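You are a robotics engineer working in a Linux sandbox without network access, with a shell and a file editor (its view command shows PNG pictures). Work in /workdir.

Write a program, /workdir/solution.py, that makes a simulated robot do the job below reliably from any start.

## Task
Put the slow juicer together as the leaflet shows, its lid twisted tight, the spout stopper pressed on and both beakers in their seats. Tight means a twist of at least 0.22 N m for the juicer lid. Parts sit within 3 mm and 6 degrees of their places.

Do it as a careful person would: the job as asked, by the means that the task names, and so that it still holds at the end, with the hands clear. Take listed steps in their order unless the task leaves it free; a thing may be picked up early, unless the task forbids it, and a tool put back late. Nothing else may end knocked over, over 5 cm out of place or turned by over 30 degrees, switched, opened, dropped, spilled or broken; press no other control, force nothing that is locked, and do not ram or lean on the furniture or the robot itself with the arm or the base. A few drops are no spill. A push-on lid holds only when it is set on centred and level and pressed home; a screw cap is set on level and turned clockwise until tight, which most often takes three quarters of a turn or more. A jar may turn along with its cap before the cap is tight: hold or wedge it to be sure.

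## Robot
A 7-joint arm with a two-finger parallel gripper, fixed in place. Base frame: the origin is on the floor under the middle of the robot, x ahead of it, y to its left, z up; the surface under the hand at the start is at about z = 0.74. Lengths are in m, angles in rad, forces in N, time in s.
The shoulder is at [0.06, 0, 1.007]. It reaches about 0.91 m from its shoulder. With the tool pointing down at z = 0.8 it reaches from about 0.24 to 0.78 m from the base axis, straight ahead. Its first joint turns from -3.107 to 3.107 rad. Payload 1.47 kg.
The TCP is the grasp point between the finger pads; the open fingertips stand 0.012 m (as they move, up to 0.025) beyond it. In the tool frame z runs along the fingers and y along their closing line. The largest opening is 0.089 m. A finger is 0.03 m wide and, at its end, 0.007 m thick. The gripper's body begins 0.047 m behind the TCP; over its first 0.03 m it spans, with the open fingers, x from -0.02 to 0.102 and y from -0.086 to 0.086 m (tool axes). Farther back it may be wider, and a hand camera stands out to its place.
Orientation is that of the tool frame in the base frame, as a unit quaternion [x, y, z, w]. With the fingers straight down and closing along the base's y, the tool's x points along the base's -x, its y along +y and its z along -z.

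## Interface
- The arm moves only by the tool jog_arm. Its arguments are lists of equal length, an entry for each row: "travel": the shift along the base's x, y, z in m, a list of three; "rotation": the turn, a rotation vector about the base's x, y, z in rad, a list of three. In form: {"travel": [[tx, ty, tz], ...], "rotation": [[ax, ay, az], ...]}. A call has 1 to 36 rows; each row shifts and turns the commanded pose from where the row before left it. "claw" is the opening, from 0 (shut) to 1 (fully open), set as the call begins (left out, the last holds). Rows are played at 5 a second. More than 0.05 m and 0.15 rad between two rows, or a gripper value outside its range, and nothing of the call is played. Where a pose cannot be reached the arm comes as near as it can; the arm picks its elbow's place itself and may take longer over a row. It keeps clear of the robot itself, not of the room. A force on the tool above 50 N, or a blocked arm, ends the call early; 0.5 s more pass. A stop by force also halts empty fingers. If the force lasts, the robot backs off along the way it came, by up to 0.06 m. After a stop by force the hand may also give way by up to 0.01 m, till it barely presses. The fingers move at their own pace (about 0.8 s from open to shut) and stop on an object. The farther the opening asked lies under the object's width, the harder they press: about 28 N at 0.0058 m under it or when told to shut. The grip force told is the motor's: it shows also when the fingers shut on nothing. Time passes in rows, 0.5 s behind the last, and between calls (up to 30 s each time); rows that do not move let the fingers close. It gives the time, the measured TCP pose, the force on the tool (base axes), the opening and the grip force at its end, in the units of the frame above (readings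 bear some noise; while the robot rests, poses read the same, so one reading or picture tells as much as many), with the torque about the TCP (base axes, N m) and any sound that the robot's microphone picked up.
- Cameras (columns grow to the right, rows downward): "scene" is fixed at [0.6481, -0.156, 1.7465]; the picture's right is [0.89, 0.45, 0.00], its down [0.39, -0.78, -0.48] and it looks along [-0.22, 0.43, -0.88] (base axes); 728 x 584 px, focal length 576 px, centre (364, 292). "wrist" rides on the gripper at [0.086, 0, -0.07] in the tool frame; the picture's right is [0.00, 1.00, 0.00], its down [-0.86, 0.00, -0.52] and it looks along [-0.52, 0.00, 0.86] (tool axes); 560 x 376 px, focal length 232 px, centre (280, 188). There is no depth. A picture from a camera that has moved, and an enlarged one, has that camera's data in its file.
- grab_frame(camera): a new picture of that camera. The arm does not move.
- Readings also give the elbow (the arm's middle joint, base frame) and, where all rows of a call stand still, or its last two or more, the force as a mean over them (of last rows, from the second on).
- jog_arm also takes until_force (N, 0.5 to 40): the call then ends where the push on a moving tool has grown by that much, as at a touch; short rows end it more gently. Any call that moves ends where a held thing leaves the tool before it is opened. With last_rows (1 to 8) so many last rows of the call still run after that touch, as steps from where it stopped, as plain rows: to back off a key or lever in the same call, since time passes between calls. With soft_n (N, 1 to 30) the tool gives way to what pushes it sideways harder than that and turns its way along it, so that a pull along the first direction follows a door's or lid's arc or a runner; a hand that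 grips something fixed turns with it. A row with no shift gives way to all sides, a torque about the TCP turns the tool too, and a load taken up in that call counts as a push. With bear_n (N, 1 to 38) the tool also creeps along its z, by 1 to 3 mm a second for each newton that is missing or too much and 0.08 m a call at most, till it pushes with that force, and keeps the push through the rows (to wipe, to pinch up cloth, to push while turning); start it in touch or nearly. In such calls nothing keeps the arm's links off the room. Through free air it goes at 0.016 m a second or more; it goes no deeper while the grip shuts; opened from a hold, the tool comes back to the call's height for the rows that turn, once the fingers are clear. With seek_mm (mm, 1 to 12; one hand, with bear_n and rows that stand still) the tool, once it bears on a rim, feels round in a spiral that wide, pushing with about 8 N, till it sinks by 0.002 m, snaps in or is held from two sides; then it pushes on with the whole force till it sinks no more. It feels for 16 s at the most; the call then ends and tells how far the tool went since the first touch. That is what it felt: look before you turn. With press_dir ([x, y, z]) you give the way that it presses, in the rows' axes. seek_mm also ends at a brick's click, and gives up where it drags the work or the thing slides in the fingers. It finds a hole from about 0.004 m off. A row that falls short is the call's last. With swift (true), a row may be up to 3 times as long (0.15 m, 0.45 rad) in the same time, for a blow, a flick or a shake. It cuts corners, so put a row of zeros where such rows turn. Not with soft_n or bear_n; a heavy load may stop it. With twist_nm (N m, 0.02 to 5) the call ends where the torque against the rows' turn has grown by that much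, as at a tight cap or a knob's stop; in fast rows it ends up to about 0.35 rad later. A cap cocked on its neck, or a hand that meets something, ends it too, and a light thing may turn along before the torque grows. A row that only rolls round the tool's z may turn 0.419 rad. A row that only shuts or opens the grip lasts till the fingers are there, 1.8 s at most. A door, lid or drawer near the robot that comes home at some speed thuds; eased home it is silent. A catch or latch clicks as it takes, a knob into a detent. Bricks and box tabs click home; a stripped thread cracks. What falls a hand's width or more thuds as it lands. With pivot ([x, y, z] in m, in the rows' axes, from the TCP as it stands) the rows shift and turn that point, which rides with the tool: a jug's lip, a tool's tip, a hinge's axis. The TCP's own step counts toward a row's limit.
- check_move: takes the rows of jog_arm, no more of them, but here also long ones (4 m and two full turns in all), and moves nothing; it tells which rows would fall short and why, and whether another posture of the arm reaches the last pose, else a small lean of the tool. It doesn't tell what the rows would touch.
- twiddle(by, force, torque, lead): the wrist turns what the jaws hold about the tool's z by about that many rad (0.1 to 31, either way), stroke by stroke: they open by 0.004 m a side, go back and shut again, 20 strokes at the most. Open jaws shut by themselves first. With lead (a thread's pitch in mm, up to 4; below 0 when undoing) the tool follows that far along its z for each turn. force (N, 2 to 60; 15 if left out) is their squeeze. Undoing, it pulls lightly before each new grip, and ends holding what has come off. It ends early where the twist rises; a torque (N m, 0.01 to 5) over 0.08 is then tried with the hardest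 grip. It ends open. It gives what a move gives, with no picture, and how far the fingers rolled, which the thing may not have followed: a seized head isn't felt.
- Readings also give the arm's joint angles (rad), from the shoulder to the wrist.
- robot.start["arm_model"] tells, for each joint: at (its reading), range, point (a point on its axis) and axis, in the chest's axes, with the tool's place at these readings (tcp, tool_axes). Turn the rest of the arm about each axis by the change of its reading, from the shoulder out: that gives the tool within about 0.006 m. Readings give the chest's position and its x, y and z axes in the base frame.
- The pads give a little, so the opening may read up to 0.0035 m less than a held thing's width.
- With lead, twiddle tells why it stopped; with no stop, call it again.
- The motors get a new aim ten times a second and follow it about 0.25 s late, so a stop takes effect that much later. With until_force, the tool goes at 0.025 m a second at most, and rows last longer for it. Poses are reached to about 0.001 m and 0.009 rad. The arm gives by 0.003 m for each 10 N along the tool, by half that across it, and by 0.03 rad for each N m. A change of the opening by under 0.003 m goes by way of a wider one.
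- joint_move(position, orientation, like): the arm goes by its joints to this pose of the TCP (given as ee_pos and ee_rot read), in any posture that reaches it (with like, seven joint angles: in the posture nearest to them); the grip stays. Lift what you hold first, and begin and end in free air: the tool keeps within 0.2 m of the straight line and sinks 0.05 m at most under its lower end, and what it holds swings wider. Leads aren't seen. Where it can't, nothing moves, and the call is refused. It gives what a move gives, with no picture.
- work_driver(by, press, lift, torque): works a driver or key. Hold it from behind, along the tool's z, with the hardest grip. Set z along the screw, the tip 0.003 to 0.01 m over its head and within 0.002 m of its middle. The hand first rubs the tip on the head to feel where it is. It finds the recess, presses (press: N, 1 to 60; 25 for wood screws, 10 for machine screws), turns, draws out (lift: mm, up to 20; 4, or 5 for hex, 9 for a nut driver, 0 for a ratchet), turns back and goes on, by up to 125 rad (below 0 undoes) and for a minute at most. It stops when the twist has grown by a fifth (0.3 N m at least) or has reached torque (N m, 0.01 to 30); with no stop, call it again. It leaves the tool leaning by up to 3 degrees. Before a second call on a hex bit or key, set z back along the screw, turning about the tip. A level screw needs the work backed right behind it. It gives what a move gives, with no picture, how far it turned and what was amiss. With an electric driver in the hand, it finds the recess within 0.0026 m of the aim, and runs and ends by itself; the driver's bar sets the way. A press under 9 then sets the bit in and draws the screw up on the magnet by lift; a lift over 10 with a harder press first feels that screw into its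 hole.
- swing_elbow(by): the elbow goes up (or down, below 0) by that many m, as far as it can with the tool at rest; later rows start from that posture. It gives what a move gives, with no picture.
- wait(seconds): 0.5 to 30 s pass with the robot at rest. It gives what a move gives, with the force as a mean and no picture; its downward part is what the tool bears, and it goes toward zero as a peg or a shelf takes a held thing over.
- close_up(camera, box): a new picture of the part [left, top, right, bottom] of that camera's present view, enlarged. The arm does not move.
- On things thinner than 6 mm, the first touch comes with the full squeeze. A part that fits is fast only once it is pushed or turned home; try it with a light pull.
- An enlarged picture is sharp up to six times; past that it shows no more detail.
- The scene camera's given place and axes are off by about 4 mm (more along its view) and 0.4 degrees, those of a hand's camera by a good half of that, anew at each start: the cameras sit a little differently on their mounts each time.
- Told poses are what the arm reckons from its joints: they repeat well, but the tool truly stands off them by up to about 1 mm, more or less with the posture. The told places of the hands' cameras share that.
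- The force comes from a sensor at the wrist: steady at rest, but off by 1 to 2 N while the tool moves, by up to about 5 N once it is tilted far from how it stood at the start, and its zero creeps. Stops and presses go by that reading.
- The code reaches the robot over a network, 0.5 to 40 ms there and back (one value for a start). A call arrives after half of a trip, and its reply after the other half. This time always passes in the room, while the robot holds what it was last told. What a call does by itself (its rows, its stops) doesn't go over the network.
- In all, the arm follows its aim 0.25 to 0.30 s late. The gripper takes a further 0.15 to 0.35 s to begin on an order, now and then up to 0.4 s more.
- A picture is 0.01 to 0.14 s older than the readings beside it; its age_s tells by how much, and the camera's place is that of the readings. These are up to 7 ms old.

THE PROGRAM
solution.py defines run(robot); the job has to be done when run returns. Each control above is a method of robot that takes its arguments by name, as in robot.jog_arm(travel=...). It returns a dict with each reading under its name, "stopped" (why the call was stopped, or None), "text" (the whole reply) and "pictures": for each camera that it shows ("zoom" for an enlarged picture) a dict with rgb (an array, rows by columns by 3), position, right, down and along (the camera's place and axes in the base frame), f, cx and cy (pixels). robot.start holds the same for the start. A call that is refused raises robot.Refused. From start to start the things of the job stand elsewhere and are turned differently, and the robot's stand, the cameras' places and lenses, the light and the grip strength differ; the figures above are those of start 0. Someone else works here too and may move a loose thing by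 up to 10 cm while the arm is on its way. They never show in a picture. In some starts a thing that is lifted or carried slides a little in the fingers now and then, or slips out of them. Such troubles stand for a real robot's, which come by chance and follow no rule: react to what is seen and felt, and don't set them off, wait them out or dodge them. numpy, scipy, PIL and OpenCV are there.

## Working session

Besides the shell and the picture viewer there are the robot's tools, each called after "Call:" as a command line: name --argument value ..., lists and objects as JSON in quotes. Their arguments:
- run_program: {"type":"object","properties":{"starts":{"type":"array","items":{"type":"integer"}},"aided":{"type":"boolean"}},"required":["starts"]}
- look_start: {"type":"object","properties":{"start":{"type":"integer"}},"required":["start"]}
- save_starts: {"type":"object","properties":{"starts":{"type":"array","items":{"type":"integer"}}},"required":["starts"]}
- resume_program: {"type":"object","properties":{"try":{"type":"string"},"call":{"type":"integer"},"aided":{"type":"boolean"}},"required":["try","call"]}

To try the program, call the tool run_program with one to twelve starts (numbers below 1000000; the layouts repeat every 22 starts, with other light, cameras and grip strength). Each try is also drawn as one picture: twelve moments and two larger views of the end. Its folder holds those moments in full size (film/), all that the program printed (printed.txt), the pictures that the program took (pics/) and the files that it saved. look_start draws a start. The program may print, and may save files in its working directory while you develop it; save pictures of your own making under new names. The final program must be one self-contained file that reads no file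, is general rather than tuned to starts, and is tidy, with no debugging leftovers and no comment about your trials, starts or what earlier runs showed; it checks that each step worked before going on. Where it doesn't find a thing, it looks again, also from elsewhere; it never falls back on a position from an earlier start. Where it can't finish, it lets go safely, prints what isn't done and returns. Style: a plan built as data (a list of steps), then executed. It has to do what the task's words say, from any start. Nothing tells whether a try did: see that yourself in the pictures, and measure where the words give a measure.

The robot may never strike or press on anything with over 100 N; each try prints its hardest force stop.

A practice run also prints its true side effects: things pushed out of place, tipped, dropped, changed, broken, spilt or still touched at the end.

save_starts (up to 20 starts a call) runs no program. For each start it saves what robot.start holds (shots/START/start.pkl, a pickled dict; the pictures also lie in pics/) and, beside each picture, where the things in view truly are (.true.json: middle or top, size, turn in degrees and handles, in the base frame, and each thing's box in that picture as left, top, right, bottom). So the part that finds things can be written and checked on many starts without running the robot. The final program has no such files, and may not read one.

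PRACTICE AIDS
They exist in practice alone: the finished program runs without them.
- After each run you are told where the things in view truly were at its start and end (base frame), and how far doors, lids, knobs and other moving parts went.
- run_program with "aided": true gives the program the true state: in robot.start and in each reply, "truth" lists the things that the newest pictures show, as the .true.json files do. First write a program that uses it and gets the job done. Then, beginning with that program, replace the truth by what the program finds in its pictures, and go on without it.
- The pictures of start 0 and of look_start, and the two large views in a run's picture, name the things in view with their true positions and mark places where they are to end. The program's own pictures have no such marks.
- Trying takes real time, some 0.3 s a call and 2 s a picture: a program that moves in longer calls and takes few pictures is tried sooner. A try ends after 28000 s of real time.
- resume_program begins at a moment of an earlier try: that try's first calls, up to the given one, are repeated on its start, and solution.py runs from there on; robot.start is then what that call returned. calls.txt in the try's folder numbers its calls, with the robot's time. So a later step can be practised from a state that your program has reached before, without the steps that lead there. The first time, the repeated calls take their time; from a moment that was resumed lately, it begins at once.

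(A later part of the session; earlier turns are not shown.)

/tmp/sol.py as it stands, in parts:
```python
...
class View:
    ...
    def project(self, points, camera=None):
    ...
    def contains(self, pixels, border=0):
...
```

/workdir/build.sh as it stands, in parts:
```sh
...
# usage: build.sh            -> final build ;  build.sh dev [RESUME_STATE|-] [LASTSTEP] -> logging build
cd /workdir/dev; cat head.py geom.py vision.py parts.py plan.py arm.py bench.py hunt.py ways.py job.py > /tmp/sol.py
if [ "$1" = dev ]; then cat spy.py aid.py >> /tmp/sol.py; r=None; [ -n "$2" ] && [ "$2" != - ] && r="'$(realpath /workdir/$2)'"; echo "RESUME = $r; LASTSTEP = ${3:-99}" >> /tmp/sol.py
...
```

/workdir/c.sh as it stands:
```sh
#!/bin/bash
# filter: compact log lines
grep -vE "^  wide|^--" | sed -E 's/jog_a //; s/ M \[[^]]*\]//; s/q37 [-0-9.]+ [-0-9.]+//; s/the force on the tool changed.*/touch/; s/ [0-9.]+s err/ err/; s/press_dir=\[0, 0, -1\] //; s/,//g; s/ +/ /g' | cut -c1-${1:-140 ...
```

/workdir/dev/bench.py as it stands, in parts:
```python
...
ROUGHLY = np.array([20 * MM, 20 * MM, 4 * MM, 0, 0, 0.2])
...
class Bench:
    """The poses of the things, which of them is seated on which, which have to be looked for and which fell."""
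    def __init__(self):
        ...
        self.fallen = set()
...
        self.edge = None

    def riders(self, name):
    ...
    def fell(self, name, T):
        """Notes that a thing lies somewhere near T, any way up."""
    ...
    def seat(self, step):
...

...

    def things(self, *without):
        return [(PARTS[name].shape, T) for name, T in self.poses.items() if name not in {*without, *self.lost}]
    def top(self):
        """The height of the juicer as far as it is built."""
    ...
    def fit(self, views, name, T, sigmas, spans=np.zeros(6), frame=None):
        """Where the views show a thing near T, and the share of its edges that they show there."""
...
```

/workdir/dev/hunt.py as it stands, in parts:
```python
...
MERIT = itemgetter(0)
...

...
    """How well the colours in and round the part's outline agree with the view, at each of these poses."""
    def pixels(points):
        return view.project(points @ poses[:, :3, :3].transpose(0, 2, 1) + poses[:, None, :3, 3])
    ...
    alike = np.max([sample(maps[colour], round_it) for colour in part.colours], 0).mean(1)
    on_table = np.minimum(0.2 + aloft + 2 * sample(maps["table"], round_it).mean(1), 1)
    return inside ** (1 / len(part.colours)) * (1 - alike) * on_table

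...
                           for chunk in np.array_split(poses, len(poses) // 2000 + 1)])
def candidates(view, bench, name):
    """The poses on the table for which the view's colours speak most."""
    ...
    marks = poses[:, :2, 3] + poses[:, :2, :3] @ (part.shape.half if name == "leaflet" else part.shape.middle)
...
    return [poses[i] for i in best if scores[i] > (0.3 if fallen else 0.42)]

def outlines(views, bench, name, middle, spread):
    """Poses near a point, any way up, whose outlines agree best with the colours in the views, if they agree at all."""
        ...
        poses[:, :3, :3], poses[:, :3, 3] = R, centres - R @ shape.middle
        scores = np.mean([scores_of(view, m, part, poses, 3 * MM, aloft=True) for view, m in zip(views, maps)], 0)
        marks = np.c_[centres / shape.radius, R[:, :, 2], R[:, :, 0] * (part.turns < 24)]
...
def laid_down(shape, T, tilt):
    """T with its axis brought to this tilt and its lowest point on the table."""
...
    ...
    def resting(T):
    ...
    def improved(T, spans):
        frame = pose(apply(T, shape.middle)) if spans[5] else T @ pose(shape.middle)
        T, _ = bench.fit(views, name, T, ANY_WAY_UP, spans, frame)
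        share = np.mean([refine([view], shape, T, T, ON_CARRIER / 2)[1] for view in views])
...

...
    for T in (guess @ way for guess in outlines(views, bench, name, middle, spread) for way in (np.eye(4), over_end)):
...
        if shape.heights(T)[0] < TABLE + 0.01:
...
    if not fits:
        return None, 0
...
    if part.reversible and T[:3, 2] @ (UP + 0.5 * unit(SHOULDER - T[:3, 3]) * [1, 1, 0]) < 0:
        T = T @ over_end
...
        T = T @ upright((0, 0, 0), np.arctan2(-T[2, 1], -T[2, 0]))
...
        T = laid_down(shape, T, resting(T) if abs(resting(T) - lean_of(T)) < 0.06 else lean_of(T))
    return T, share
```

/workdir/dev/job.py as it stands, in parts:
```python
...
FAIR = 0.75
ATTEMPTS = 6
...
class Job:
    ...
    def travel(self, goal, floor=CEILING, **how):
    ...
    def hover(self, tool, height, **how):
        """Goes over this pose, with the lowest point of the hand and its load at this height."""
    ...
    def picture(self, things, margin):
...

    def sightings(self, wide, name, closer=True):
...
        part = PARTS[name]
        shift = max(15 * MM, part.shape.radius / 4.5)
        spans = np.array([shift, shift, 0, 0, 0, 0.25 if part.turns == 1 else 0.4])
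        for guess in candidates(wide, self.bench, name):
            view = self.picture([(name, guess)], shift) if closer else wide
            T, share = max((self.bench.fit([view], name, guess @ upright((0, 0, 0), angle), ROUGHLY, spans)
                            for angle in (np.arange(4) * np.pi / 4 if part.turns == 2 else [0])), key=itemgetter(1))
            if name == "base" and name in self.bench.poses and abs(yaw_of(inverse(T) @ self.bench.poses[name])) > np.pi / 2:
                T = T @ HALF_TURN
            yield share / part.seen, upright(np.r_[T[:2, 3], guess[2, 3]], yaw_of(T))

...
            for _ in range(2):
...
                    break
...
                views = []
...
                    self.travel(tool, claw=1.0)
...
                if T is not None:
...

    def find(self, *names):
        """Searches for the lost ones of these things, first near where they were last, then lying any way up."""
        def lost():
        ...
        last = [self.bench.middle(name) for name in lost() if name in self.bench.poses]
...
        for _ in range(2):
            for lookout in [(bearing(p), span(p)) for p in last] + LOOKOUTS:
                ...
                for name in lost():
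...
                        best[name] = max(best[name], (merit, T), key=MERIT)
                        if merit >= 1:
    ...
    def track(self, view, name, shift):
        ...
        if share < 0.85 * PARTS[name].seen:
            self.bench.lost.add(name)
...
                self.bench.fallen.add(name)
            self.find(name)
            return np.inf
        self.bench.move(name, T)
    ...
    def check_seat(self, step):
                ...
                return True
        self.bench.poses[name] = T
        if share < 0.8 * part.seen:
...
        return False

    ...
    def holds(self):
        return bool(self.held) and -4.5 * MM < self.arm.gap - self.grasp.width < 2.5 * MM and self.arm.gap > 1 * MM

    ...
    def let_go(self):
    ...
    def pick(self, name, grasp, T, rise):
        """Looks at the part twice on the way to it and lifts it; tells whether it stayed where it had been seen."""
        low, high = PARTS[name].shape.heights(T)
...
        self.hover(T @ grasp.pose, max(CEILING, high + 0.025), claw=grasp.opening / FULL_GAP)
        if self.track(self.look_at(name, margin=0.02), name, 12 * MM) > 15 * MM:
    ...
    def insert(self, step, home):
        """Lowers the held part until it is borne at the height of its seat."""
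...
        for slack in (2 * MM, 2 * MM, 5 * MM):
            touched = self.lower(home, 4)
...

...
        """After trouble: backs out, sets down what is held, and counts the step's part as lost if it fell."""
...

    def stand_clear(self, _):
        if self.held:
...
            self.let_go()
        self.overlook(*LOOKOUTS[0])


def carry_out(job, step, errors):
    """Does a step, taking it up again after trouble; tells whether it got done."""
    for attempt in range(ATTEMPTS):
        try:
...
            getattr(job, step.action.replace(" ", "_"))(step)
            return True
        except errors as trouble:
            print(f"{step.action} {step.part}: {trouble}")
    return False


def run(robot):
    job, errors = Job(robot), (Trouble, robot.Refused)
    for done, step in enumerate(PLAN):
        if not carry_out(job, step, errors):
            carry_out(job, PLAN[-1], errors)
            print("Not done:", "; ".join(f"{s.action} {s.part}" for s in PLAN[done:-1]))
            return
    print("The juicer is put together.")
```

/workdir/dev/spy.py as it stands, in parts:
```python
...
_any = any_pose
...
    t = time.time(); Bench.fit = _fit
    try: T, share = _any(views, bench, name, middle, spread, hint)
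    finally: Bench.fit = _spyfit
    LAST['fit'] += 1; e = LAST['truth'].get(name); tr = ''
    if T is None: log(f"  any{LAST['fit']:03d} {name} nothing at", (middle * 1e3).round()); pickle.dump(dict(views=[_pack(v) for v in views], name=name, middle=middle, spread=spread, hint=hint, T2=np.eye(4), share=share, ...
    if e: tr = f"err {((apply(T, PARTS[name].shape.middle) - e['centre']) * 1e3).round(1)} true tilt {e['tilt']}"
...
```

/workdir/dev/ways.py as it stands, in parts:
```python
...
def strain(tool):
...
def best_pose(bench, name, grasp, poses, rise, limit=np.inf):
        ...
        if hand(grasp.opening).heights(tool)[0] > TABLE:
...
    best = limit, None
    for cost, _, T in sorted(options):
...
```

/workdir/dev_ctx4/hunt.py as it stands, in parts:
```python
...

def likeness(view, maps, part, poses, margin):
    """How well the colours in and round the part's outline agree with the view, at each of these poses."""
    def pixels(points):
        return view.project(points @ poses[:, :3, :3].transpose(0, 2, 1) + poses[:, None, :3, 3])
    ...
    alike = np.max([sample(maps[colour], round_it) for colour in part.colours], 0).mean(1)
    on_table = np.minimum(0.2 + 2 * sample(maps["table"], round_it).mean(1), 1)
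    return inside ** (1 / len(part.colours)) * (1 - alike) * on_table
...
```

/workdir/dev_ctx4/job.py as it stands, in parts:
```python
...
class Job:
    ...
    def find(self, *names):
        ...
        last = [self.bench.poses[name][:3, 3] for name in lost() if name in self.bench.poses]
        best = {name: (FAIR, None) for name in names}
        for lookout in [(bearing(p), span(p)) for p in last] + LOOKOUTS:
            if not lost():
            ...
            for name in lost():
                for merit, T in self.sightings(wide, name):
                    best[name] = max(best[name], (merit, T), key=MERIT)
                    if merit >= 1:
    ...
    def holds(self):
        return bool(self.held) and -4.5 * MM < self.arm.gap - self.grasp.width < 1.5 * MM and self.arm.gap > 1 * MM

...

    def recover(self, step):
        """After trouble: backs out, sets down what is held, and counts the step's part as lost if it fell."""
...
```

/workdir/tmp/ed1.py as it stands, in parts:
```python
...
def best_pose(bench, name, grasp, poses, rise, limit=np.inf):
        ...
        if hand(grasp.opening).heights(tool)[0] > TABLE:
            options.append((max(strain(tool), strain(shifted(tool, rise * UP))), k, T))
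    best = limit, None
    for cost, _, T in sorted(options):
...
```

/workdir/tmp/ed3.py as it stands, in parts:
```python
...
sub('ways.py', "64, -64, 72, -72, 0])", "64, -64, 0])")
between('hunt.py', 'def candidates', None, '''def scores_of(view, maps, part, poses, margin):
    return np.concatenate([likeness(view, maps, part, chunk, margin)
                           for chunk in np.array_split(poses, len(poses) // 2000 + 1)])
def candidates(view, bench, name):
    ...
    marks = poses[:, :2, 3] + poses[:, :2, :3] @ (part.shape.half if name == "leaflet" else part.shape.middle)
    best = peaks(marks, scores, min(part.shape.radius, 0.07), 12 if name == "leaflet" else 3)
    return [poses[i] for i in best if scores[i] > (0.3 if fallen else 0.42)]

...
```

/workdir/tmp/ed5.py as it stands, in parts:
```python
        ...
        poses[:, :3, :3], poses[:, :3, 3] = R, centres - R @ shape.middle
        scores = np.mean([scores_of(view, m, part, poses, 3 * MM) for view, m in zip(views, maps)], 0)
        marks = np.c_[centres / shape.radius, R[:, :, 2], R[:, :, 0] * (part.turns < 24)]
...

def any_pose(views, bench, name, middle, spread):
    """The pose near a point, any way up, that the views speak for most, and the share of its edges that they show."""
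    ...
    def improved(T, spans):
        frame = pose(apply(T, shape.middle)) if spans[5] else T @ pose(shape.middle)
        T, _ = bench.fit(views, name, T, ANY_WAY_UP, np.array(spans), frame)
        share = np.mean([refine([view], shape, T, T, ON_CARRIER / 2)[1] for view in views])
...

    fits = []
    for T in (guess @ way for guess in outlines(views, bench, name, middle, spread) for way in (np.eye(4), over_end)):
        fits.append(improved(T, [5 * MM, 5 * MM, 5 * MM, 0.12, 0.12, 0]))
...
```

```bash
cd /workdir; cat > tmp/ed6.py <<'EOF'
from sub import *
sub('hunt.py', '''def likeness(view, maps, part, poses, margin):
    """How well the colours in and round the part's outline agree with the view, at each of these poses."""
''', '''def likeness(view, maps, part, poses, margin, aloft):
    """How well the colours in and round the part's outline agree with the view, at each of these poses."""
''')
sub('hunt.py', "on_table = np.minimum(0.2 + 2 *", "on_table = np.minimum(0.2 + aloft + 2 *")
sub('hunt.py', '''def scores_of(view, maps, part, poses, margin):
    return np.concatenate([likeness(view, maps, part, chunk, margin)''', '''def scores_of(view, maps, part, poses, margin, aloft=False):
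    return np.concatenate([likeness(view, maps, part, chunk, margin, aloft)''')
sub('hunt.py', "scores_of(view, m, part, poses, 3 * MM)", "scores_of(view, m, part, poses, 3 * MM, aloft=True)")
sub('hunt.py', '''    best = peaks(marks, scores, min(part.shape.radius, 0.07), 12 if name == "leaflet" else 3)
''', '''    remote = np.linalg.norm(marks - bench.middle(name)[:2], axis=1) if fallen and name in bench.poses else 0
    best = peaks(marks, scores - 0.5 * remote, min(part.shape.radius, 0.07), 12 if name == "leaflet" else 3)
''')
sub('hunt.py', "def any_pose(views, bench, name, middle, spread):", "def any_pose(views, bench, name, middle, spread, hint):")
between('hunt.py', '    fits = []\n', None, '''    fits, freely = [], np.array([5 * MM, 5 * MM, 5 * MM, 0.12, 0.12, 0])
    for T in (guess @ way for guess in outlines(views, bench, name, middle, spread) for way in (np.eye(4), over_end)):
        fits.append(improved(T, freely))
        if shape.heights(T)[0] < TABLE + 0.01:
            fits.append(improved(laid_down(shape, T, resting(T)), np.array([7 * MM, 7 * MM, 3 * MM, 0, 0, 0.2])))
    if hint is not None:
        fits += [improved(shifted(hint, rise * UP), 2.5 * freely) for rise in (0, 0.02, 0.04)]
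    if not fits:
        return None, 0
    _, share, T = max(*fits, improved(max(fits, key=MERIT)[2], freely), key=MERIT)
    if part.reversible and T[:3, 2] @ (UP + 0.5 * unit(SHOULDER - T[:3, 3]) * [1, 1, 0]) < 0:
        T = T @ over_end
    if not standing(T) and (part.turns == 24 or abs(T[2, 1]) < 0.15):
        T = T @ upright((0, 0, 0), np.arctan2(-T[2, 1], -T[2, 0]))
    if shape.heights(T)[0] < TABLE + 3.5 * MM:
        T = laid_down(shape, T, resting(T) if abs(resting(T) - lean_of(T)) < 0.06 else lean_of(T))
    return T, share
''')
sub('hunt.py', "ANY_WAY_UP, np.array(spans), frame)", "ANY_WAY_UP, spans, frame)")
sub('spy.py', "def any_pose(views, bench, name, middle, spread):", "def any_pose(views, bench, name, middle, spread, hint):")
sub('spy.py', "_any(views, bench, name, middle, spread)", "_any(views, bench, name, middle, spread, hint)")
s=open('dev/spy.py').read().replace("spread=spread,","spread=spread, hint=hint,"); open('dev/spy.py','w').write(s)

sub('bench.py', '''        self.edge = None
''', '''        self.tried = []
        self.edge = None
''')
sub('bench.py', '''    def things(self''', '''    def home(self, name):
        """The seat of a part, if what carries it is in place."""
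        step = next(step for step in PLAN if step.part == name)
        return self.seat(step) if step.carrier in ("base", *self.carriers) else None

    def things(self''')
sub('ways.py', '''            options.append((max(strain(tool), strain(shifted(tool, rise * UP))), k, T))
''', '''            again = sum(n == name and apart(tool, old) < 8 * MM and angle_between(tool, old) < 0.3 for n, old in bench.tried)
            options.append((max(strain(tool), strain(shifted(tool, rise * UP))) + 4 * again, k, T))
''')
between('job.py', '    def sightings', '    def find', '''    def sightings(self, wide, name, closer=True):
        """Poses at which a wide view's colours suggest a standing thing, each after how well its edges bear that out."""
        part = PARTS[name]
        shift = max(15 * MM, part.shape.radius / 4.5)
        spans = np.array([shift, shift, 0, 0, 0, 0.25 if part.turns == 1 else 0.4])
        for guess in candidates(wide, self.bench, name):
            view = self.picture([(name, guess)], shift) if closer else wide
            T, share = max((self.bench.fit([view], name, guess @ upright((0, 0, 0), angle), ROUGHLY, spans)
                            for angle in (np.arange(4) * np.pi / 4 if part.turns == 2 else [0])), key=itemgetter(1))
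            if name == "base" and name in self.bench.poses and abs(yaw_of(inverse(T) @ self.bench.poses[name])) > np.pi / 2:
                T = T @ HALF_TURN
            yield share / part.seen, upright(np.r_[T[:2, 3], guess[2, 3]], yaw_of(T))

    def examinations(self, wide, name, visited):
        """The like for a part that may lie any way up, on the table or on the juicer; no place is visited twice."""
        shape, home = PARTS[name].shape, self.bench.home(name)
        places = [(apply(guess, shape.middle), 0.02, None) for guess in candidates(wide, self.bench, name)]
        if home is not None:
            places.append((apply(home, shape.middle) + 0.025 * UP, 0.05, home))
        for middle, spread, hint in places:
            for _ in range(2):
                if any(np.linalg.norm(middle - old) < 6 * MM for old in visited):
                    break
                visited.append(middle)
                views = []
                for tool in viewpoints(self.bench, middle, 0.19 + shape.radius):
                    self.travel(tool, claw=1.0)
                    views.append(self.arm.look(middle + (shape.radius + spread + 0.02) * np.r_[np.eye(3), -np.eye(3)]))
                T, share = any_pose(views, self.bench, name, middle, spread, hint) if len(views) > 1 else (None, 0)
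                if T is not None:
                    yield share / (0.8 * PARTS[name].seen), T
                    middle, spread = apply(T, shape.middle), 0.02

''')
sub('job.py', '''                    for merit, T in self.sightings(wide, name):
                        best''', '''                    fallen = name in self.bench.fallen
                    for merit, T in self.examinations(wide, name, visited[name]) if fallen else self.sightings(wide, name):
                        best''')
sub('job.py', '''        best = {name: (FAIR, None) for name in names}
''', '''        best, visited = {name: (FAIR, None) for name in names}, {name: [] for name in names}
''')
sub('job.py', '''            self.bench.lost.add(name)
            self.find(name)
            return np.inf''', '''            self.bench.lost.add(name)
            if not standing(old) or old[2, 3] > TABLE + 8 * MM:
                self.bench.fallen.add(name)
            self.find(name)
            return np.inf''')
sub('job.py', '''        self.bench.poses[name] = T
        if share < 0.8 * part.seen:
            self.bench.lost.add(name)
        return False''', '''        self.bench.poses[name] = T
        if share < 0.8 * part.seen:
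            self.bench.fell(name, home)
        return False''')
sub('job.py', "self.grasp.width < 1.5 * MM and", "self.grasp.width < 2.5 * MM and")
sub('job.py', '''        low, high = PARTS[name].shape.heights(T)
''', '''        low, high = PARTS[name].shape.heights(T)
        self.bench.tried.append((name, T @ grasp.pose))
''')
sub('job.py', '''        """Lowers the held part until it is borne at the height of its seat."""
''', '''        """Lowers the held part until it is borne at the height of its seat."""
        self.bench.tried.append((step.part, home @ inverse(self.in_hand)))
''')
sub('job.py', '''    def stand_clear(self, _):
''', '''    def stand_clear(self, _):
        if self.held:
            self.arm.line(shifted(self.arm.aim, -(self.arm.aim[2, 3] - TABLE) * UP), 5 * MM, until_force=4)
            self.let_go()
''')
sub('job.py', '''    def recover(self, step):''', '''    def recover(self):''')
between('job.py', 'def carry_out', None, '''def carry_out(job, step, errors):
    """Does a step, taking it up again after trouble; tells whether it got done."""
    for attempt in range(ATTEMPTS):
        try:
            if step is not PLAN[-1] or attempt < 2:
                job.recover()
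            getattr(job, step.action.replace(" ", "_"))(step)
            return True
        except errors as trouble:
            print(f"{step.action} {step.part}: {trouble}")
    return False


def run(robot):
    job, errors = Job(robot), (Trouble, robot.Refused)
    for done, step in enumerate(PLAN):
        if not carry_out(job, step, errors):
            carry_out(job, PLAN[-1], errors)
            print("Not done:", "; ".join(f"{s.action} {s.part}" for s in PLAN[done:-1]))
            return
    print("The juicer is put together.")
''')
EOF
PYTHONPATH=. python tmp/ed6.py
cat > dev/drop.py <<'EOF'

# practice harness: lets parts fall on purpose so that the recovery can be tested
_fetch = Job.fetch
def _dropfetch(self, step):
    _fetch(self, step)
    if step.part not in DROPS: return
    mode = DROPS.pop(step.part); rng = LAST['rng']; name = step.part
    if mode == 'table':
        spot = best_spot(self.bench, name, self.grasp._replace(pose=inverse(self.in_hand)))
        tool = within_reach(spot @ inverse(self.in_hand), TABLE + 0.3, 0.6); self.travel(tool)
        for _ in range(30):
            a = rng.uniform(0, 6.28); t2 = nudged(tool, np.r_[0, 0, 0, np.cos(a), np.sin(a), 0] * rng.uniform(0.4, 0.9), pose(tool[:3, 3]))
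            if np.isfinite(strain(t2)): break
        self.hover(t2, TABLE + 0.12)
    else:
        _, home = best_pose(self.bench, name, self.grasp._replace(pose=inverse(self.in_hand)), turnings(name, self.bench.seat(step)), step.entry * MM)
        a = rng.uniform(0, 6.28)
        self.hover(shifted(home, np.r_[np.cos(a), np.sin(a), 0] * rng.uniform(0.003, 0.04)) @ inverse(self.in_hand), self.bench.top() + 0.025)
    self.arm.claw(self.grasp.opening + 0.004); log('DROPPED', name, mode)
    self.grasp = self.grasp._replace(width=0.2)
    raise Trouble('dropped on purpose')
Job.fetch = _dropfetch
_run2 = run
def run(robot):
    rng = LAST['rng'] = np.random.default_rng([SEED, int(np.asarray(robot.start['pictures']['scene']['rgb'], int).sum())])
    names = [s.part for s in PLAN if s.action in ('set in', 'press on')]
    DROPS.update({n: 'table' if rng.random() < SHARE else 'juicer' for n in rng.choice(ONLY or names, COUNT, replace=False)})
    log('DROPS', {str(k): v for k, v in DROPS.items()})
    _run2(robot)
DROPS = {}
EOF
./build.sh dev; cat dev/drop.py >> solution.py; echo "SEED=1; SHARE=1.0; COUNT=4; ONLY=None" >> solution.py
cat > tmp/hu2.py <<'EOF'
exec(open('/workdir/tmp/pl.py').read().split("if __name__")[0])
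for n in ('basket','auger','stopper'):
  o=[]
  for s in range(20):
    st=pickle.load(open(f'shots/{s}/start.pkl','rb')); P=truth(s)
    for cam in ('wrist',):
        v=View(st['pictures'][cam]); v.hand=[(hand(.089),v.tool)]
        if n not in {TRUE.get(e['name']) for e in json.load(open(f'shots/{s}/pics/000_{cam}.true.json'))['things']}: continue
        b=Bench(); b.poses={k:P[k] for k in ('leaflet','base') if k in P}; b.lost-=set(b.poses)
        c=candidates(v,b,n); d=[np.linalg.norm((T-P[n])[:2,3])*1e3 for T in c]
        o.append(f"{int(np.argmin(d))}:{min(d):.0f}" if d else '-')
  print(n,*o)
EOF
python tmp/hu2.py
```

```text
1793 /workdir/solution.py
basket 2:28 0:6 0:1 0:6 0:2 0:395 1:257 1:6 1:5 1:22 1:3 2:29 0:2 1:8 1:4 0:6 1:8 0:1 0:7 0:5
auger 0:26 - 0:5 - 0:1 0:13 - 0:2 0:19 0:28 0:6 - 0:4 0:4 0:4 0:2 0:3 0:3 - 0:20
stopper 0:7 0:5 0:1 0:2 0:3 0:3 0:4 0:3 0:5 - 0:2 - 0:3 0:5 - 0:1 0:545 - 0:463 0:658
```

```bash
cd /workdir; cat > tmp/hu3.py <<'EOF'
exec(open('/workdir/tmp/pl.py').read().split("if __name__")[0])
OLD={}; exec(''.join(open(f'/workdir/dev_ctx4/{m}.py').read() for m in 'head geom vision parts plan arm bench hunt'.split()),OLD)
for n in ('basket','auger'):
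  for G in (OLD,globals()):
    o=[]
    for f in sorted(glob.glob('runs/017_start*/wide0[0-4]*.pkl')):
        r=f.split('/'); s=int(r[1][9:]); d=loadfit(17,int(r[2][4:7]),s,'wide'); v=d['v']; P=truth(s)
        if not v.contains(v.project(apply(P[n],PARTS[n].shape.middle)),40) or np.linalg.norm((v.eye-P[n][:3,3])[:2])>.3: continue
        b=G['Bench'](); b.poses={k:P[k] for k in ('leaflet','base') if k in P}; b.lost-=set(b.poses)
        c=G['candidates'](v,b,n); d=[np.linalg.norm((T-P[n])[:2,3])*1e3 for T in c]
        o.append(f"{int(np.argmin(d))}:{min(d):.0f}" if d else '-')
    print(n,*o)
EOF
python tmp/hu3.py
```

```text
basket 1:11 0:11 0:3 0:3 0:7 0:4 0:3 0:3 1:197 2:11 2:4 0:5 0:5 0:2 0:5 0:7 0:7 0:7 0:1 0:5 0:5 0:5 0:5 0:2 1:7 1:2 0:2 0:5 0:5 0:5
basket 1:11 1:16 0:3 0:3 0:7 0:4 0:3 0:4 1:197 2:18 2:4 0:5 0:5 0:2 0:5 0:7 0:7 1:7 0:1 0:5 0:5 0:5 0:5 0:2 1:2 1:5 0:2 0:5 0:5 0:5
auger 0:5 0:4 0:5 0:6 0:1 0:4 0:17 0:6 0:11
auger 0:5 0:3 0:2 0:0 0:3 0:3 0:9 0:3 0:4
```

Call:
run_program --starts '[4,7,10,14,15,16,18,19]' --aided true

```text
start 4: the program ran to its end; ended at 627 s after 313 calls; force stops 0; side effects: none; picture: runs/019_start4/film.png
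truly, at the start (base frame, m): juicer base middle [0.462, 0.378, 0.815], turned -45.0 degrees; juice beaker middle [0.137, 0.624, 0.78], turned -32.0 degrees; pulp beaker middle [0.66, -0.015, 0.78], turned -23.0 degrees; juice sieve middle [0.351, 0.247, 0.755], turned -59.0 degrees; juicer bowl middle [0.337, 0.657, 0.767], turned 53.0 degrees; pulp gate middle [0.446, 0.169, 0.762], turned -44.0 degrees; sealing ring middle [0.3, 0.364, 0.746], turned 54.0 degrees; wiper cage middle [0.818, 0.139, 0.773], turned 150.0 degrees; strainer basket middle [0.553, 0.135, 0.781], turned 7.0 degrees; juicer auger middle [0.433, 0.051, 0.782], turned 171.0 degrees; feed hopper middle [0.031, 0.561, 0.76], turned -17.0 degrees; food pusher middle [0.671, 0.227, 0.783], turned -91.0 degrees; spout stopper middle [0.603, 0.392, 0.75], turned 45.0 degrees; juicer lid middle [0.189, 0.434, 0.79], turned -47.0 degrees; small drying stand middle [0.446, 0.169, 0.746], turned -44.0 degrees; slow juicer leaflet middle [0.674, 0.545, 0.873], turned -52.0 degrees
truly, at the end (base frame, m): juicer base middle [0.462, 0.378, 0.815], turned -45.0 degrees; juice beaker middle [0.537, 0.304, 0.793], turned -47.0 degrees; pulp beaker middle [0.387, 0.454, 0.793], turned 97.0 degrees; juice sieve middle [0.535, 0.305, 0.83], turned -89.0 degrees; juicer bowl middle [0.463, 0.378, 0.882], turned -45.0 degrees; pulp gate middle [0.21, 0.529, 0.742], turned -158.0 degrees; sealing ring middle [0.3, 0.364, 0.746], turned 54.0 degrees; wiper cage middle [0.818, 0.139, 0.773], turned 150.0 degrees; strainer basket middle [0.553, 0.135, 0.781], turned 7.0 degrees; juicer auger middle [0.433, 0.051, 0.782], turned 171.0 degrees; feed hopper middle [0.031, 0.561, 0.76], turned -17.0 degrees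; food pusher middle [0.671, 0.227, 0.783], turned -91.0 degrees; spout stopper middle [0.522, 0.319, 0.881], turned -1.0 degrees; juicer lid middle [0.189, 0.434, 0.79], turned -47.0 degrees; small drying stand middle [0.446, 0.169, 0.746], turned -44.0 degrees
set in juice beaker: dropped on purpose
set in gate: dropped on purpose
set in gate: the gate does not go into its seat
set in gate: stopped in row 1: the held thing left the tool
set in gate: there is no way to grasp the gate
set in gate: there is no way to grasp the gate
set in gate: there is no way to grasp the gate
Not done: set in gate; set in ring; set in cage; set in basket; set in auger; set in lid; tighten lid; set in hopper; set in pusher
real 799

start 7: the program ran to its end; ended at 436 s after 213 calls; force stops 0; side effects: none; picture: runs/019_start7/film.png
truly, at the start (base frame, m): juicer base middle [0.476, 0.505, 0.815], turned -44.0 degrees; juice beaker middle [0.262, 0.669, 0.78], turned -105.0 degrees; pulp beaker middle [0.747, 0.074, 0.78], turned -21.0 degrees; juice sieve middle [0.275, 0.475, 0.755], turned -147.0 degrees; juicer bowl middle [0.203, 0.81, 0.767], turned 60.0 degrees; pulp gate middle [0.361, 0.41, 0.762], turned -27.0 degrees; sealing ring middle [0.378, 0.279, 0.746], turned -14.0 degrees; wiper cage middle [0.697, 0.325, 0.773], turned -69.0 degrees; strainer basket middle [0.619, 0.208, 0.781], turned 115.0 degrees; juicer auger middle [0.489, 0.177, 0.782], turned -130.0 degrees; feed hopper middle [0.028, 0.669, 0.76], turned 28.0 degrees; food pusher middle [0.446, 0.249, 0.783], turned -165.0 degrees; spout stopper middle [0.519, 0.254, 0.75], turned 147.0 degrees; juicer lid middle [0.165, 0.568, 0.79], turned -49.0 degrees; small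 drying stand middle [0.361, 0.41, 0.746], turned -27.0 degrees
truly, at the end (base frame, m): 
measure base: the base is no longer where it was seen
set in juice beaker: dropped on purpose
press on stopper: dropped on purpose
press on stopper: the stopper cannot be set down in this grasp
press on stopper: the stopper cannot be set down in this grasp
press on stopper: the stopper cannot be set down in this grasp
press on stopper: the stopper cannot be set down in this grasp
press on stopper: the stopper cannot be set down in this grasp
stand clear of the juicer: the stopper cannot be set down in this grasp
stand clear of the juicer: the stopper cannot be set down in this grasp
Not done: press on stopper; set in gate; set in ring; set in cage; set in basket; set in auger; set in lid; tighten lid; set in hopper; set in pusher
real 555

start 10: the program ran to its end; ended at 1484 s after 734 calls; force stops 0; side effects: none; picture: runs/019_start10/film.png
truly, at the start (base frame, m): juicer base middle [0.541, 0.483, 0.815], turned 150.0 degrees; juice beaker middle [0.103, 0.683, 0.78], turned -162.0 degrees; pulp beaker middle [0.799, 0.067, 0.78], turned 67.0 degrees; juice sieve middle [0.324, 0.422, 0.755], turned 34.0 degrees; juicer bowl middle [0.197, 0.815, 0.767], turned -28.0 degrees; pulp gate middle [0.451, 0.333, 0.762], turned -53.0 degrees; sealing ring middle [0.398, 0.302, 0.746], turned -143.0 degrees; wiper cage middle [0.81, 0.329, 0.773], turned -40.0 degrees; strainer basket middle [0.691, 0.208, 0.781], turned -21.0 degrees; juicer auger middle [0.525, 0.255, 0.782], turned -146.0 degrees; feed hopper middle [0.202, 0.557, 0.76], turned 35.0 degrees; food pusher middle [0.582, 0.132, 0.783], turned 129.0 degrees; spout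 stopper middle [0.415, 0.409, 0.75], turned -121.0 degrees; juicer lid middle [0.328, 0.611, 0.79], turned -43.0 degrees; small drying stand middle [0.451, 0.333, 0.746], turned -53.0 degrees
truly, at the end (base frame, m): juicer base middle [0.541, 0.483, 0.815], turned 150.0 degrees; juice beaker middle [0.448, 0.536, 0.793], turned 107.0 degrees; pulp beaker middle [0.633, 0.43, 0.793], turned 38.0 degrees; juice sieve middle [0.447, 0.537, 0.83], turned -27.0 degrees; juicer bowl middle [0.539, 0.484, 0.882], turned 149.0 degrees; pulp gate middle [0.614, 0.439, 0.877], turned -121.0 degrees; wiper cage middle [0.539, 0.483, 0.893], turned -86.0 degrees; strainer basket middle [0.539, 0.482, 0.901], turned 129.0 degrees; juicer auger middle [0.54, 0.483, 0.916], turned 99.0 degrees; feed hopper middle [0.54, 0.482, 1.008], turned 114.0 degrees; food pusher middle [0.54, 0.482, 1.004], turned -174.0 degrees; spout stopper middle [0.468, 0.527, 0.881], turned 175.0 degrees; juicer lid middle [0.54, 0.483, 0.952], turned 127.0 degrees; small drying stand middle [0.451, 0.334, 0.746], turned -53.0 degrees
press on stopper: dropped on purpose
set in basket: dropped on purpose
set in auger: dropped on purpose
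set in hopper: dropped on purpose
set in hopper: the hopper does not go into its seat
set in pusher: the pusher does not go into its seat
The juicer is put together.
real 1996

start 14: the program ran to its end; ended at 1464 s after 628 calls; force stops 0; side effects: juicer auger on the floor; picture: runs/019_start14/film.png
truly, at the start (base frame, m): juicer base middle [0.355, 0.468, 0.815], turned -47.0 degrees; juice beaker middle [-0.009, 0.724, 0.78], turned 170.0 degrees; pulp beaker middle [0.711, 0.177, 0.78], turned -167.0 degrees; juice sieve middle [0.215, 0.332, 0.755], turned 127.0 degrees; juicer bowl middle [0.145, 0.793, 0.767], turned -37.0 degrees; pulp gate middle [0.319, 0.256, 0.762], turned -59.0 degrees; sealing ring middle [0.593, 0.274, 0.746], turned -155.0 degrees; wiper cage middle [0.569, 0.373, 0.773], turned -47.0 degrees; strainer basket middle [0.466, 0.264, 0.781], turned 59.0 degrees; juicer auger middle [0.488, 0.127, 0.782], turned 58.0 degrees; feed hopper middle [-0.085, 0.598, 0.76], turned 31.0 degrees; food pusher middle [0.563, 0.206, 0.783], turned -171.0 degrees; spout stopper middle [0.476, 0.535, 0.75], turned 56.0 degrees; juicer lid middle [0.11, 0.58, 0.79], turned 80.0 degrees; small drying stand middle [0.319, 0.256, 0.746], turned -59.0 degrees
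truly, at the end (base frame, m): juicer base middle [0.355, 0.468, 0.815], turned -47.0 degrees; juice beaker middle [0.428, 0.39, 0.793], turned -178.0 degrees; pulp beaker middle [0.283, 0.546, 0.793], turned -65.0 degrees; juice sieve middle [0.428, 0.389, 0.83], turned 169.0 degrees; juicer bowl middle [0.356, 0.466, 0.882], turned -48.0 degrees; pulp gate middle [0.296, 0.531, 0.877], turned 42.0 degrees; sealing ring middle [0.354, 0.467, 0.866], turned 160.0 degrees; wiper cage middle [0.354, 0.468, 0.893], turned -62.0 degrees; strainer basket middle [0.354, 0.467, 0.901], turned -28.0 degrees; feed hopper middle [-0.085, 0.598, 0.76], turned 31.0 degrees; food pusher middle [0.564, 0.207, 0.783], turned -171.0 degrees; spout stopper middle [0.412, 0.405, 0.881], turned 113.0 degrees; juicer lid middle [0.11, 0.58, 0.79], turned 80.0 degrees; small drying stand middle [0.319, 0.256, 0.746], turned -60.0 degrees
set in cage: dropped on purpose
set in basket: dropped on purpose
set in basket: the basket could not be picked up for its seat
set in auger: dropped on purpose
set in auger: the fingers did not close on the auger
set in auger: the fingers did not close on the auger
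set in auger: the fingers did not close on the auger
set in auger: the fingers did not close on the auger
set in auger: the fingers did not close on the auger
Not done: set in auger; set in lid; tighten lid; set in hopper; set in pusher
real 1734

start 15: the program ran to its end; ended at 72 s after 75 calls; force stops 0; side effects: none; picture: runs/019_start15/film.png
truly, at the start (base frame, m): juicer base middle [0.459, 0.362, 0.815], turned -51.0 degrees; juice beaker middle [0.171, 0.679, 0.78], turned -63.0 degrees; pulp beaker middle [0.646, 0.049, 0.78], turned 148.0 degrees; juice sieve middle [0.28, 0.319, 0.755], turned 53.0 degrees; juicer bowl middle [0.332, 0.725, 0.767], turned -65.0 degrees; pulp gate middle [0.407, 0.2, 0.762], turned -61.0 degrees; sealing ring middle [0.329, 0.217, 0.746], turned -65.0 degrees; wiper cage middle [0.716, 0.156, 0.773], turned 40.0 degrees; strainer basket middle [0.662, -0.123, 0.781], turned -9.0 degrees; juicer auger middle [0.513, 0.059, 0.782], turned -139.0 degrees; feed hopper middle [0.056, 0.481, 0.76], turned 53.0 degrees; food pusher middle [0.43, 0.107, 0.783], turned 98.0 degrees; spout stopper middle [0.475, 0.15, 0.75], turned -107.0 degrees; juicer lid middle [0.229, 0.512, 0.79], turned -30.0 degrees; small drying stand middle [0.407, 0.2, 0.746], turned -61.0 degrees
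truly, at the end (base frame, m): juicer base middle [0.459, 0.362, 0.815], turned -51.0 degrees; juice beaker middle [0.171, 0.679, 0.78], turned -63.0 degrees; pulp beaker middle [0.646, 0.049, 0.78], turned 148.0 degrees; juice sieve middle [0.28, 0.319, 0.755], turned 53.0 degrees; juicer bowl middle [0.332, 0.725, 0.767], turned -65.0 degrees; pulp gate middle [0.407, 0.2, 0.762], turned -61.0 degrees; sealing ring middle [0.329, 0.217, 0.746], turned -65.0 degrees; wiper cage middle [0.716, 0.156, 0.773], turned 40.0 degrees; strainer basket middle [0.662, -0.123, 0.781], turned -9.0 degrees; juicer auger middle [0.513, 0.059, 0.782], turned -139.0 degrees; feed hopper middle [0.056, 0.481, 0.76], turned 53.0 degrees; food pusher middle [0.43, 0.107, 0.783], turned 98.0 degrees; spout stopper middle [0.475, 0.15, 0.75], turned -107.0 degrees; juicer lid middle [0.229, 0.512, 0.79], turned -30.0 degrees; small drying stand middle [0.407, 0.2, 0.746], turned -61.0 degrees
measure base: row 1 steps farther than a row can; nothing moved
measure base: row 1 steps farther than a row can; nothing moved
measure base: row 1 steps farther than a row can; nothing moved
measure base: row 1 steps farther than a row can; nothing moved
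measure base: row 1 steps farther than a row can; nothing moved
measure base: row 1 steps farther than a row can; nothing moved
Not done: measure base; survey the table; set in pulp beaker; set in juice beaker; set in sieve; set in bowl; press on stopper; set in gate; set in ring; set in cage; set in basket; set in auger; set in lid; tighten lid; set in hopper; set in pusher
real 137

start 16: the program ran to its end; ended at 401 s after 211 calls; force stops 0; side effects: none; picture: runs/019_start16/film.png
truly, at the start (base frame, m): juicer base middle [0.438, 0.39, 0.815], turned 142.0 degrees; juice beaker middle [0.154, 0.498, 0.78], turned 68.0 degrees; pulp beaker middle [0.787, -0.052, 0.78], turned 12.0 degrees; juice sieve middle [0.343, 0.273, 0.755], turned -41.0 degrees; juicer bowl middle [0.28, 0.679, 0.767], turned -86.0 degrees; pulp gate middle [0.369, 0.157, 0.762], turned -73.0 degrees; sealing ring middle [0.549, 0.219, 0.746], turned 74.0 degrees; wiper cage middle [0.699, 0.207, 0.773], turned -77.0 degrees; strainer basket middle [0.62, 0.078, 0.781], turned -24.0 degrees; juicer auger middle [0.535, -0.014, 0.782], turned -11.0 degrees; feed hopper middle [0.006, 0.565, 0.76], turned -4.0 degrees; food pusher middle [0.456, 0.049, 0.783], turned -103.0 degrees; spout stopper middle [0.51, 0.517, 0.75], turned 108.0 degrees; juicer lid middle [0.231, 0.365, 0.79], turned 144.0 degrees; small drying stand middle [0.369, 0.157, 0.746], turned -73.0 degrees
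truly, at the end (base frame, m): juicer base middle [0.438, 0.39, 0.815], turned 142.0 degrees; juice beaker middle [0.739, -0.034, 0.836], turned 97.0 degrees; pulp beaker middle [0.739, -0.034, 0.78], turned 24.0 degrees; juice sieve middle [0.343, 0.273, 0.755], turned -41.0 degrees; juicer bowl middle [0.28, 0.679, 0.767], turned -86.0 degrees; pulp gate middle [0.369, 0.157, 0.762], turned -73.0 degrees; sealing ring middle [0.549, 0.219, 0.746], turned 74.0 degrees; wiper cage middle [0.699, 0.207, 0.773], turned -77.0 degrees; strainer basket middle [0.62, 0.078, 0.781], turned -24.0 degrees; juicer auger middle [0.535, -0.014, 0.782], turned -11.0 degrees; feed hopper middle [0.006, 0.565, 0.76], turned -4.0 degrees; food pusher middle [0.456, 0.049, 0.783], turned -103.0 degrees; spout stopper middle [0.51, 0.517, 0.75], turned 108.0 degrees; juicer lid middle [0.231, 0.365, 0.79], turned 144.0 degrees
set in pulp beaker: stopped in row 5: the held thing left the tool
set in pulp beaker: something is in the way
set in pulp beaker: something is in the way
set in pulp beaker: the fingers met something on their way round the pulp beaker
set in pulp beaker: the fingers met something on their way round the pulp beaker
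set in pulp beaker: the fingers met something on their way round the pulp beaker
Not done: set in pulp beaker; set in juice beaker; set in sieve; set in bowl; press on stopper; set in gate; set in ring; set in cage; set in basket; set in auger; set in lid; tighten lid; set in hopper; set in pusher
real 520

start 18: the program ran to its end; ended at 1108 s after 577 calls; force stops 1, the hardest at 50 N; side effects: none; picture: runs/019_start18/film.png
truly, at the start (base frame, m): juicer base middle [0.486, 0.37, 0.815], turned -45.0 degrees; juice beaker middle [0.134, 0.623, 0.78], turned -143.0 degrees; pulp beaker middle [0.701, -0.056, 0.78], turned -36.0 degrees; juice sieve middle [0.323, 0.295, 0.755], turned 29.0 degrees; juicer bowl middle [0.291, 0.722, 0.767], turned -2.0 degrees; pulp gate middle [0.462, 0.17, 0.762], turned -14.0 degrees; sealing ring middle [0.38, 0.232, 0.746], turned 156.0 degrees; wiper cage middle [0.762, 0.253, 0.773], turned -50.0 degrees; strainer basket middle [0.604, 0.132, 0.781], turned -139.0 degrees; juicer auger middle [0.774, 0.023, 0.782], turned -18.0 degrees; feed hopper middle [0.211, 0.367, 0.76], turned 127.0 degrees; food pusher middle [0.728, 0.102, 0.783], turned 132.0 degrees; spout stopper middle [0.63, 0.432, 0.75], turned 6.0 degrees; juicer lid middle [0.251, 0.506, 0.79], turned -45.0 degrees; small drying stand middle [0.462, 0.17, 0.746], turned -14.0 degrees
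truly, at the end (base frame, m): juicer base middle [0.469, 0.302, 0.815], turned -48.0 degrees; juice beaker middle [0.541, 0.223, 0.793], turned 94.0 degrees; pulp beaker middle [0.398, 0.381, 0.793], turned 110.0 degrees; juice sieve middle [0.54, 0.224, 0.83], turned -34.0 degrees; juicer bowl middle [0.47, 0.3, 0.882], turned -49.0 degrees; pulp gate middle [0.412, 0.367, 0.877], turned 42.0 degrees; wiper cage middle [0.469, 0.301, 0.893], turned 5.0 degrees; strainer basket middle [0.468, 0.3, 0.901], turned -98.0 degrees; juicer auger middle [0.468, 0.302, 0.916], turned 22.0 degrees; feed hopper middle [0.469, 0.301, 1.008], turned 120.0 degrees; food pusher middle [0.468, 0.3, 1.004], turned 117.0 degrees; spout stopper middle [0.525, 0.237, 0.881], turned -5.0 degrees; juicer lid middle [0.469, 0.301, 0.952], turned 111.0 degrees; small drying stand middle [0.463, 0.169, 0.746], turned -14.0 degrees
measure base: the base is no longer where it was seen
press on stopper: dropped on purpose
press on stopper: there is no free way for the arm
press on stopper: stopped in row 16: the force on the tool passed its limit at 50 N (the readings are from after the stop)
set in gate: dropped on purpose
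set in gate: stopped in row 6: the arm was blocked (forearm on something outside)
set in gate: stopped in row 4: the arm was blocked
set in gate: stopped in row 6: the arm was blocked (forearm on something outside)
set in hopper: dropped on purpose
set in hopper: stopped in row 7: the arm was blocked (forearm on something outside)
set in pusher: dropped on purpose
The juicer is put together.
real 1441

start 19: the program ran to its end; ended at 2690 s after 910 calls; force stops 0; side effects: none; picture: runs/019_start19/film.png
truly, at the start (base frame, m): juicer base middle [0.481, 0.382, 0.815], turned -45.0 degrees; juice beaker middle [0.19, 0.623, 0.78], turned 5.0 degrees; pulp beaker middle [0.749, 0.037, 0.78], turned -36.0 degrees; juice sieve middle [0.332, 0.305, 0.755], turned 168.0 degrees; juicer bowl middle [0.386, 0.692, 0.767], turned -41.0 degrees; pulp gate middle [0.438, 0.201, 0.762], turned -36.0 degrees; sealing ring middle [0.489, 0.233, 0.746], turned 32.0 degrees; wiper cage middle [0.616, 0.171, 0.773], turned -81.0 degrees; strainer basket middle [0.515, 0.087, 0.781], turned 131.0 degrees; juicer auger middle [0.838, 0.225, 0.782], turned 57.0 degrees; feed hopper middle [0.034, 0.59, 0.76], turned 33.0 degrees; food pusher middle [0.684, 0.259, 0.783], turned -145.0 degrees; spout stopper middle [0.227, 0.32, 0.75], turned -156.0 degrees; juicer lid middle [0.222, 0.45, 0.79], turned 51.0 degrees; small drying stand middle [0.438, 0.201, 0.746], turned -36.0 degrees
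truly, at the end (base frame, m): juicer base middle [0.481, 0.382, 0.815], turned -45.0 degrees; juice beaker middle [0.556, 0.307, 0.793], turned -100.0 degrees; pulp beaker middle [0.405, 0.457, 0.793], turned 40.0 degrees; juice sieve middle [0.555, 0.307, 0.83], turned 81.0 degrees; juicer bowl middle [0.482, 0.38, 0.882], turned -46.0 degrees; pulp gate middle [0.419, 0.444, 0.877], turned 45.0 degrees; sealing ring middle [0.479, 0.381, 0.866], turned -162.0 degrees; wiper cage middle [0.479, 0.382, 0.893], turned -57.0 degrees; strainer basket middle [0.722, 0.204, 0.777], turned 137.0 degrees; juicer auger middle [0.838, 0.225, 0.782], turned 57.0 degrees; feed hopper middle [0.034, 0.59, 0.76], turned 33.0 degrees; food pusher middle [0.684, 0.259, 0.783], turned -145.0 degrees; spout stopper middle [0.54, 0.321, 0.881], turned 97.0 degrees; juicer lid middle [0.222, 0.45, 0.79], turned 51.0 degrees; small drying stand middle [0.438, 0.201, 0.746], turned -36.0 degrees
set in sieve: dropped on purpose
set in cage: dropped on purpose
set in basket: dropped on purpose
set in basket: the basket could not be picked up for its seat
set in basket: the basket could not be picked up for its seat
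set in basket: the basket could not be picked up for its seat
set in basket: the basket could not be picked up for its seat
set in basket: the basket could not be picked up for its seat
Not done: set in basket; set in auger; set in lid; tighten lid; set in hopper; set in pusher
real 3036
```

```bash
cd /workdir; tail -22 runs/019_start15/log.txt | ./c.sh 150 | head -12; echo; ./lg.sh 19_16 "== 3" 40 | ./c.sh 150 | tail -32
```

```text
 #48 t=51.9 n=36 claw=1.00 [469.5 59.2 1159.8] F [0.3 -0.2 -0.2] gap 88.8 0.1 XTRA out of reach approached as far as the arm can: row 1 (row 1: joint 
measure base: row 1 steps farther than a row can; nothing moved
 #49 t=52.8 n=16 claw=1.00 [469.5 59.2 1159.8] F [0.2 -0.2 -0.1] gap 88.8 0.1 XTRA out of reach approached as far as the arm can: row 1 (row 1: joint 
 fit27 base 0.76 d [-0.3 -0.1 2.5] [0.1 0.3 0.1] at [456.5 362.2 -0.5] err [-2.3 -0.2 -0.5] tilt 0/0.4 yaw -51.0/-51.1
 #52 t=55.6 n=25 claw=1.00 [469.5 59.2 1159.8] F [0.3 -0.1 -0.1] gap 88.8 0.0 XTRA out of reach approached as far as the arm can: row 1 (row 1: joint 
 fit28 base 0.77 d [-0.3 -0.1 2.5] [0.1 0.3 0.1] at [456.5 362.2 -0.5] err [-2.3 -0.2 -0.5] tilt 0/0.4 yaw -51.0/-51.1
 #55 t=58.5 n=35 claw=1.00 [469.5 59.2 1159.8] F [0.3 -0.2 -0.2] gap 88.8 0.1 XTRA out of reach approached as far as the arm can: row 1 (row 1: joint 
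 fit29 base 0.76 d [-0.3 -0.1 2.5] [0.1 0.4 0.1] at [456.5 362.2 -0.5] err [-2.3 -0.2 -0.5] tilt 0/0.4 yaw -51.0/-51.1
 #58 t=61.3 n=36 claw=1.00 [469.5 59.2 1159.8] F [0.2 -0.2 -0.2] gap 88.8 0.0 XTRA out of reach approached as far as the arm can: row 1 (row 1: joint 
measure base: row 1 steps farther than a row can; nothing moved
 #59 t=62.2 n=16 claw=1.00 [469.5 59.2 1159.8] F [0.2 -0.1 -0.1] gap 88.8 0.0 XTRA out of reach approached as far as the arm can: row 1 (row 1: joint 
 fit30 base 0.77 d [-0.3 -0.1 2.5] [0.1 0.3 0.1] at [456.5 362.2 -0.5] err [-2.3 -0.2 -0.5] tilt 0/0.4 yaw -51.0/-51.1

 #52 t=76.4 n=9 until_force=5 [785.7 -51.5 811.1] F [-0.2 0.2 -0.3] gap 84.7 0.0 
 #53 t=78.3 n=1 claw=0.00 [785.9 -51.8 811.7] F [-0.7 0.5 2.1] gap 69.6 27.7 
 #54 t=79.7 n=4 [785.8 -52.0 855.8] F [-0.4 0.4 -1.0] gap 69.6 27.6 
 #55 t=84.3 n=17 [520.5 326.6 986.2] F [-0.3 0.2 -0.9] gap 69.6 27.5 
 fit42 pulp beaker 0.76 d [-0.1 -0.1 0.5] [0.0 0.0 -0.0] at [521.8 324.9 172.5] err [0.8 -0.0 -2.5] tilt 0/0.2
 fit43 base 0.77 d [-1.1 0.8 0.2] [0.0 0.0 0.6] at [438.7 389.4 -2.8] err [0.7 -0.6 -2.8] tilt 0/0.0 yaw 142.0/142.2
 #58 t=90.3 n=7 until_force=8 [522.0 326.1 924.5] F [0.3 -0.2 -0.2] gap 0.0 20.4 HEARD thud STOP row 5: the held thing left the tool; the commande 
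set in pulp beaker: stopped in row 5: the held thing left the tool
 #59 t=92.0 n=1 claw=0.96 [521.9 325.9 923.9] F [-0.2 0.1 -0.4] gap 85.1 0.1 
 #60 t=96.7 n=20 [441.8 267.2 1159.4] F [0.0 0.3 -0.4] gap 85.1 0.1 
 #63 t=105.3 n=26 claw=1.00 [282.0 100.3 913.0] F [0.2 0.1 -0.3] gap 88.9 0.1 
 #66 t=110.3 n=17 claw=1.00 [310.2 162.4 913.5] F [-0.2 0.2 -0.3] gap 88.9 0.1 
 #69 t=115.7 n=19 claw=1.00 [241.4 162.3 913.5] F [-0.3 0.2 -0.2] gap 88.9 0.0 
 any044 pulp beaker nothing at [275. 140. 774.]
 #72 t=127.3 n=34 claw=1.00 [247.6 147.4 913.1] F [-0.2 0.2 -0.2] gap 88.9 0.1 
 #75 t=132.6 n=18 claw=1.00 [259.4 215.4 912.7] F [0.0 0.2 -0.2] gap 88.9 0.1 
 #78 t=138.0 n=19 claw=1.00 [192.5 197.8 912.9] F [-0.3 0.3 -0.1] gap 88.9 0.0 
 any045 pulp beaker 0.28 at [194. 202. 44.] tilt 102.1 err [-325.6 -122.8 -9.5] true tilt 0
 #81 t=157.8 n=34 claw=1.00 [216.6 167.9 922.6] F [-0.3 0.1 -0.4] gap 88.9 0.0 
 #84 t=162.8 n=17 claw=1.00 [217.4 236.0 923.1] F [-0.1 0.1 -0.1] gap 88.9 0.0 
 #87 t=168.2 n=19 claw=1.00 [155.4 208.8 922.9] F [-0.3 0.2 0.0] gap 88.9 0.1 
 any046 pulp beaker 0.23 at [140. 180. 34.] tilt 87.0 err [-380. -144.5 -19.2] true tilt 0
 #90 t=202.5 n=32 claw=1.00 [191.8 475.6 919.8] F [-0.3 0.0 -0.2] gap 88.9 0.0 
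 #93 t=207.9 n=19 claw=1.00 [167.0 539.6 918.8] F [-0.2 0.0 -0.2] gap 88.9 0.0 
 #96 t=213.6 n=20 claw=1.00 [119.3 489.4 919.0] F [-0.2 0.0 -0.3] gap 88.9 0.1 
 any047 pulp beaker 0.83 at [154. 499. 40.] tilt 0.0 err [-366.2 174.4 -13. ] true tilt 0
 #99 t=244.5 n=18 claw=0.96 [154.6 500.0 888.8] F [-0.1 0.0 -0.3] gap 84.7 0.0 
 fit48 pulp beaker 0.48 d [-0.1 0.8 -0.2] [0.0 -0.0 0.0] at [153.6 500.1 -0.2] err [-366.3 175.1 -13.2] tilt 0/0.0
 #102 t=249.2 n=14 [136.1 401.2 1159.7] F [-0.3 0.2 -0.3] gap 84.7 0.2 
 fit49 pulp beaker 0.25 d [-14.4 1.2 -0.9] [0.0 0.0 0.0] at [338.1 473.5 -0.9] err [-181.8 148.5 -13.9] tilt 0/0.0
 fit50 pulp beaker 0.20 d [-11.9 14.1 0.2] [0.0 0.0 0.0] at [316.7 432.5 0.2] err [-203.2 107.5 -12.8] tilt 0/0.0
 #107 t=253.9 n=10 [427.0 340.5 1159.8] F [-0.1 0.2 -0.2] gap 84.7 0.0 
```

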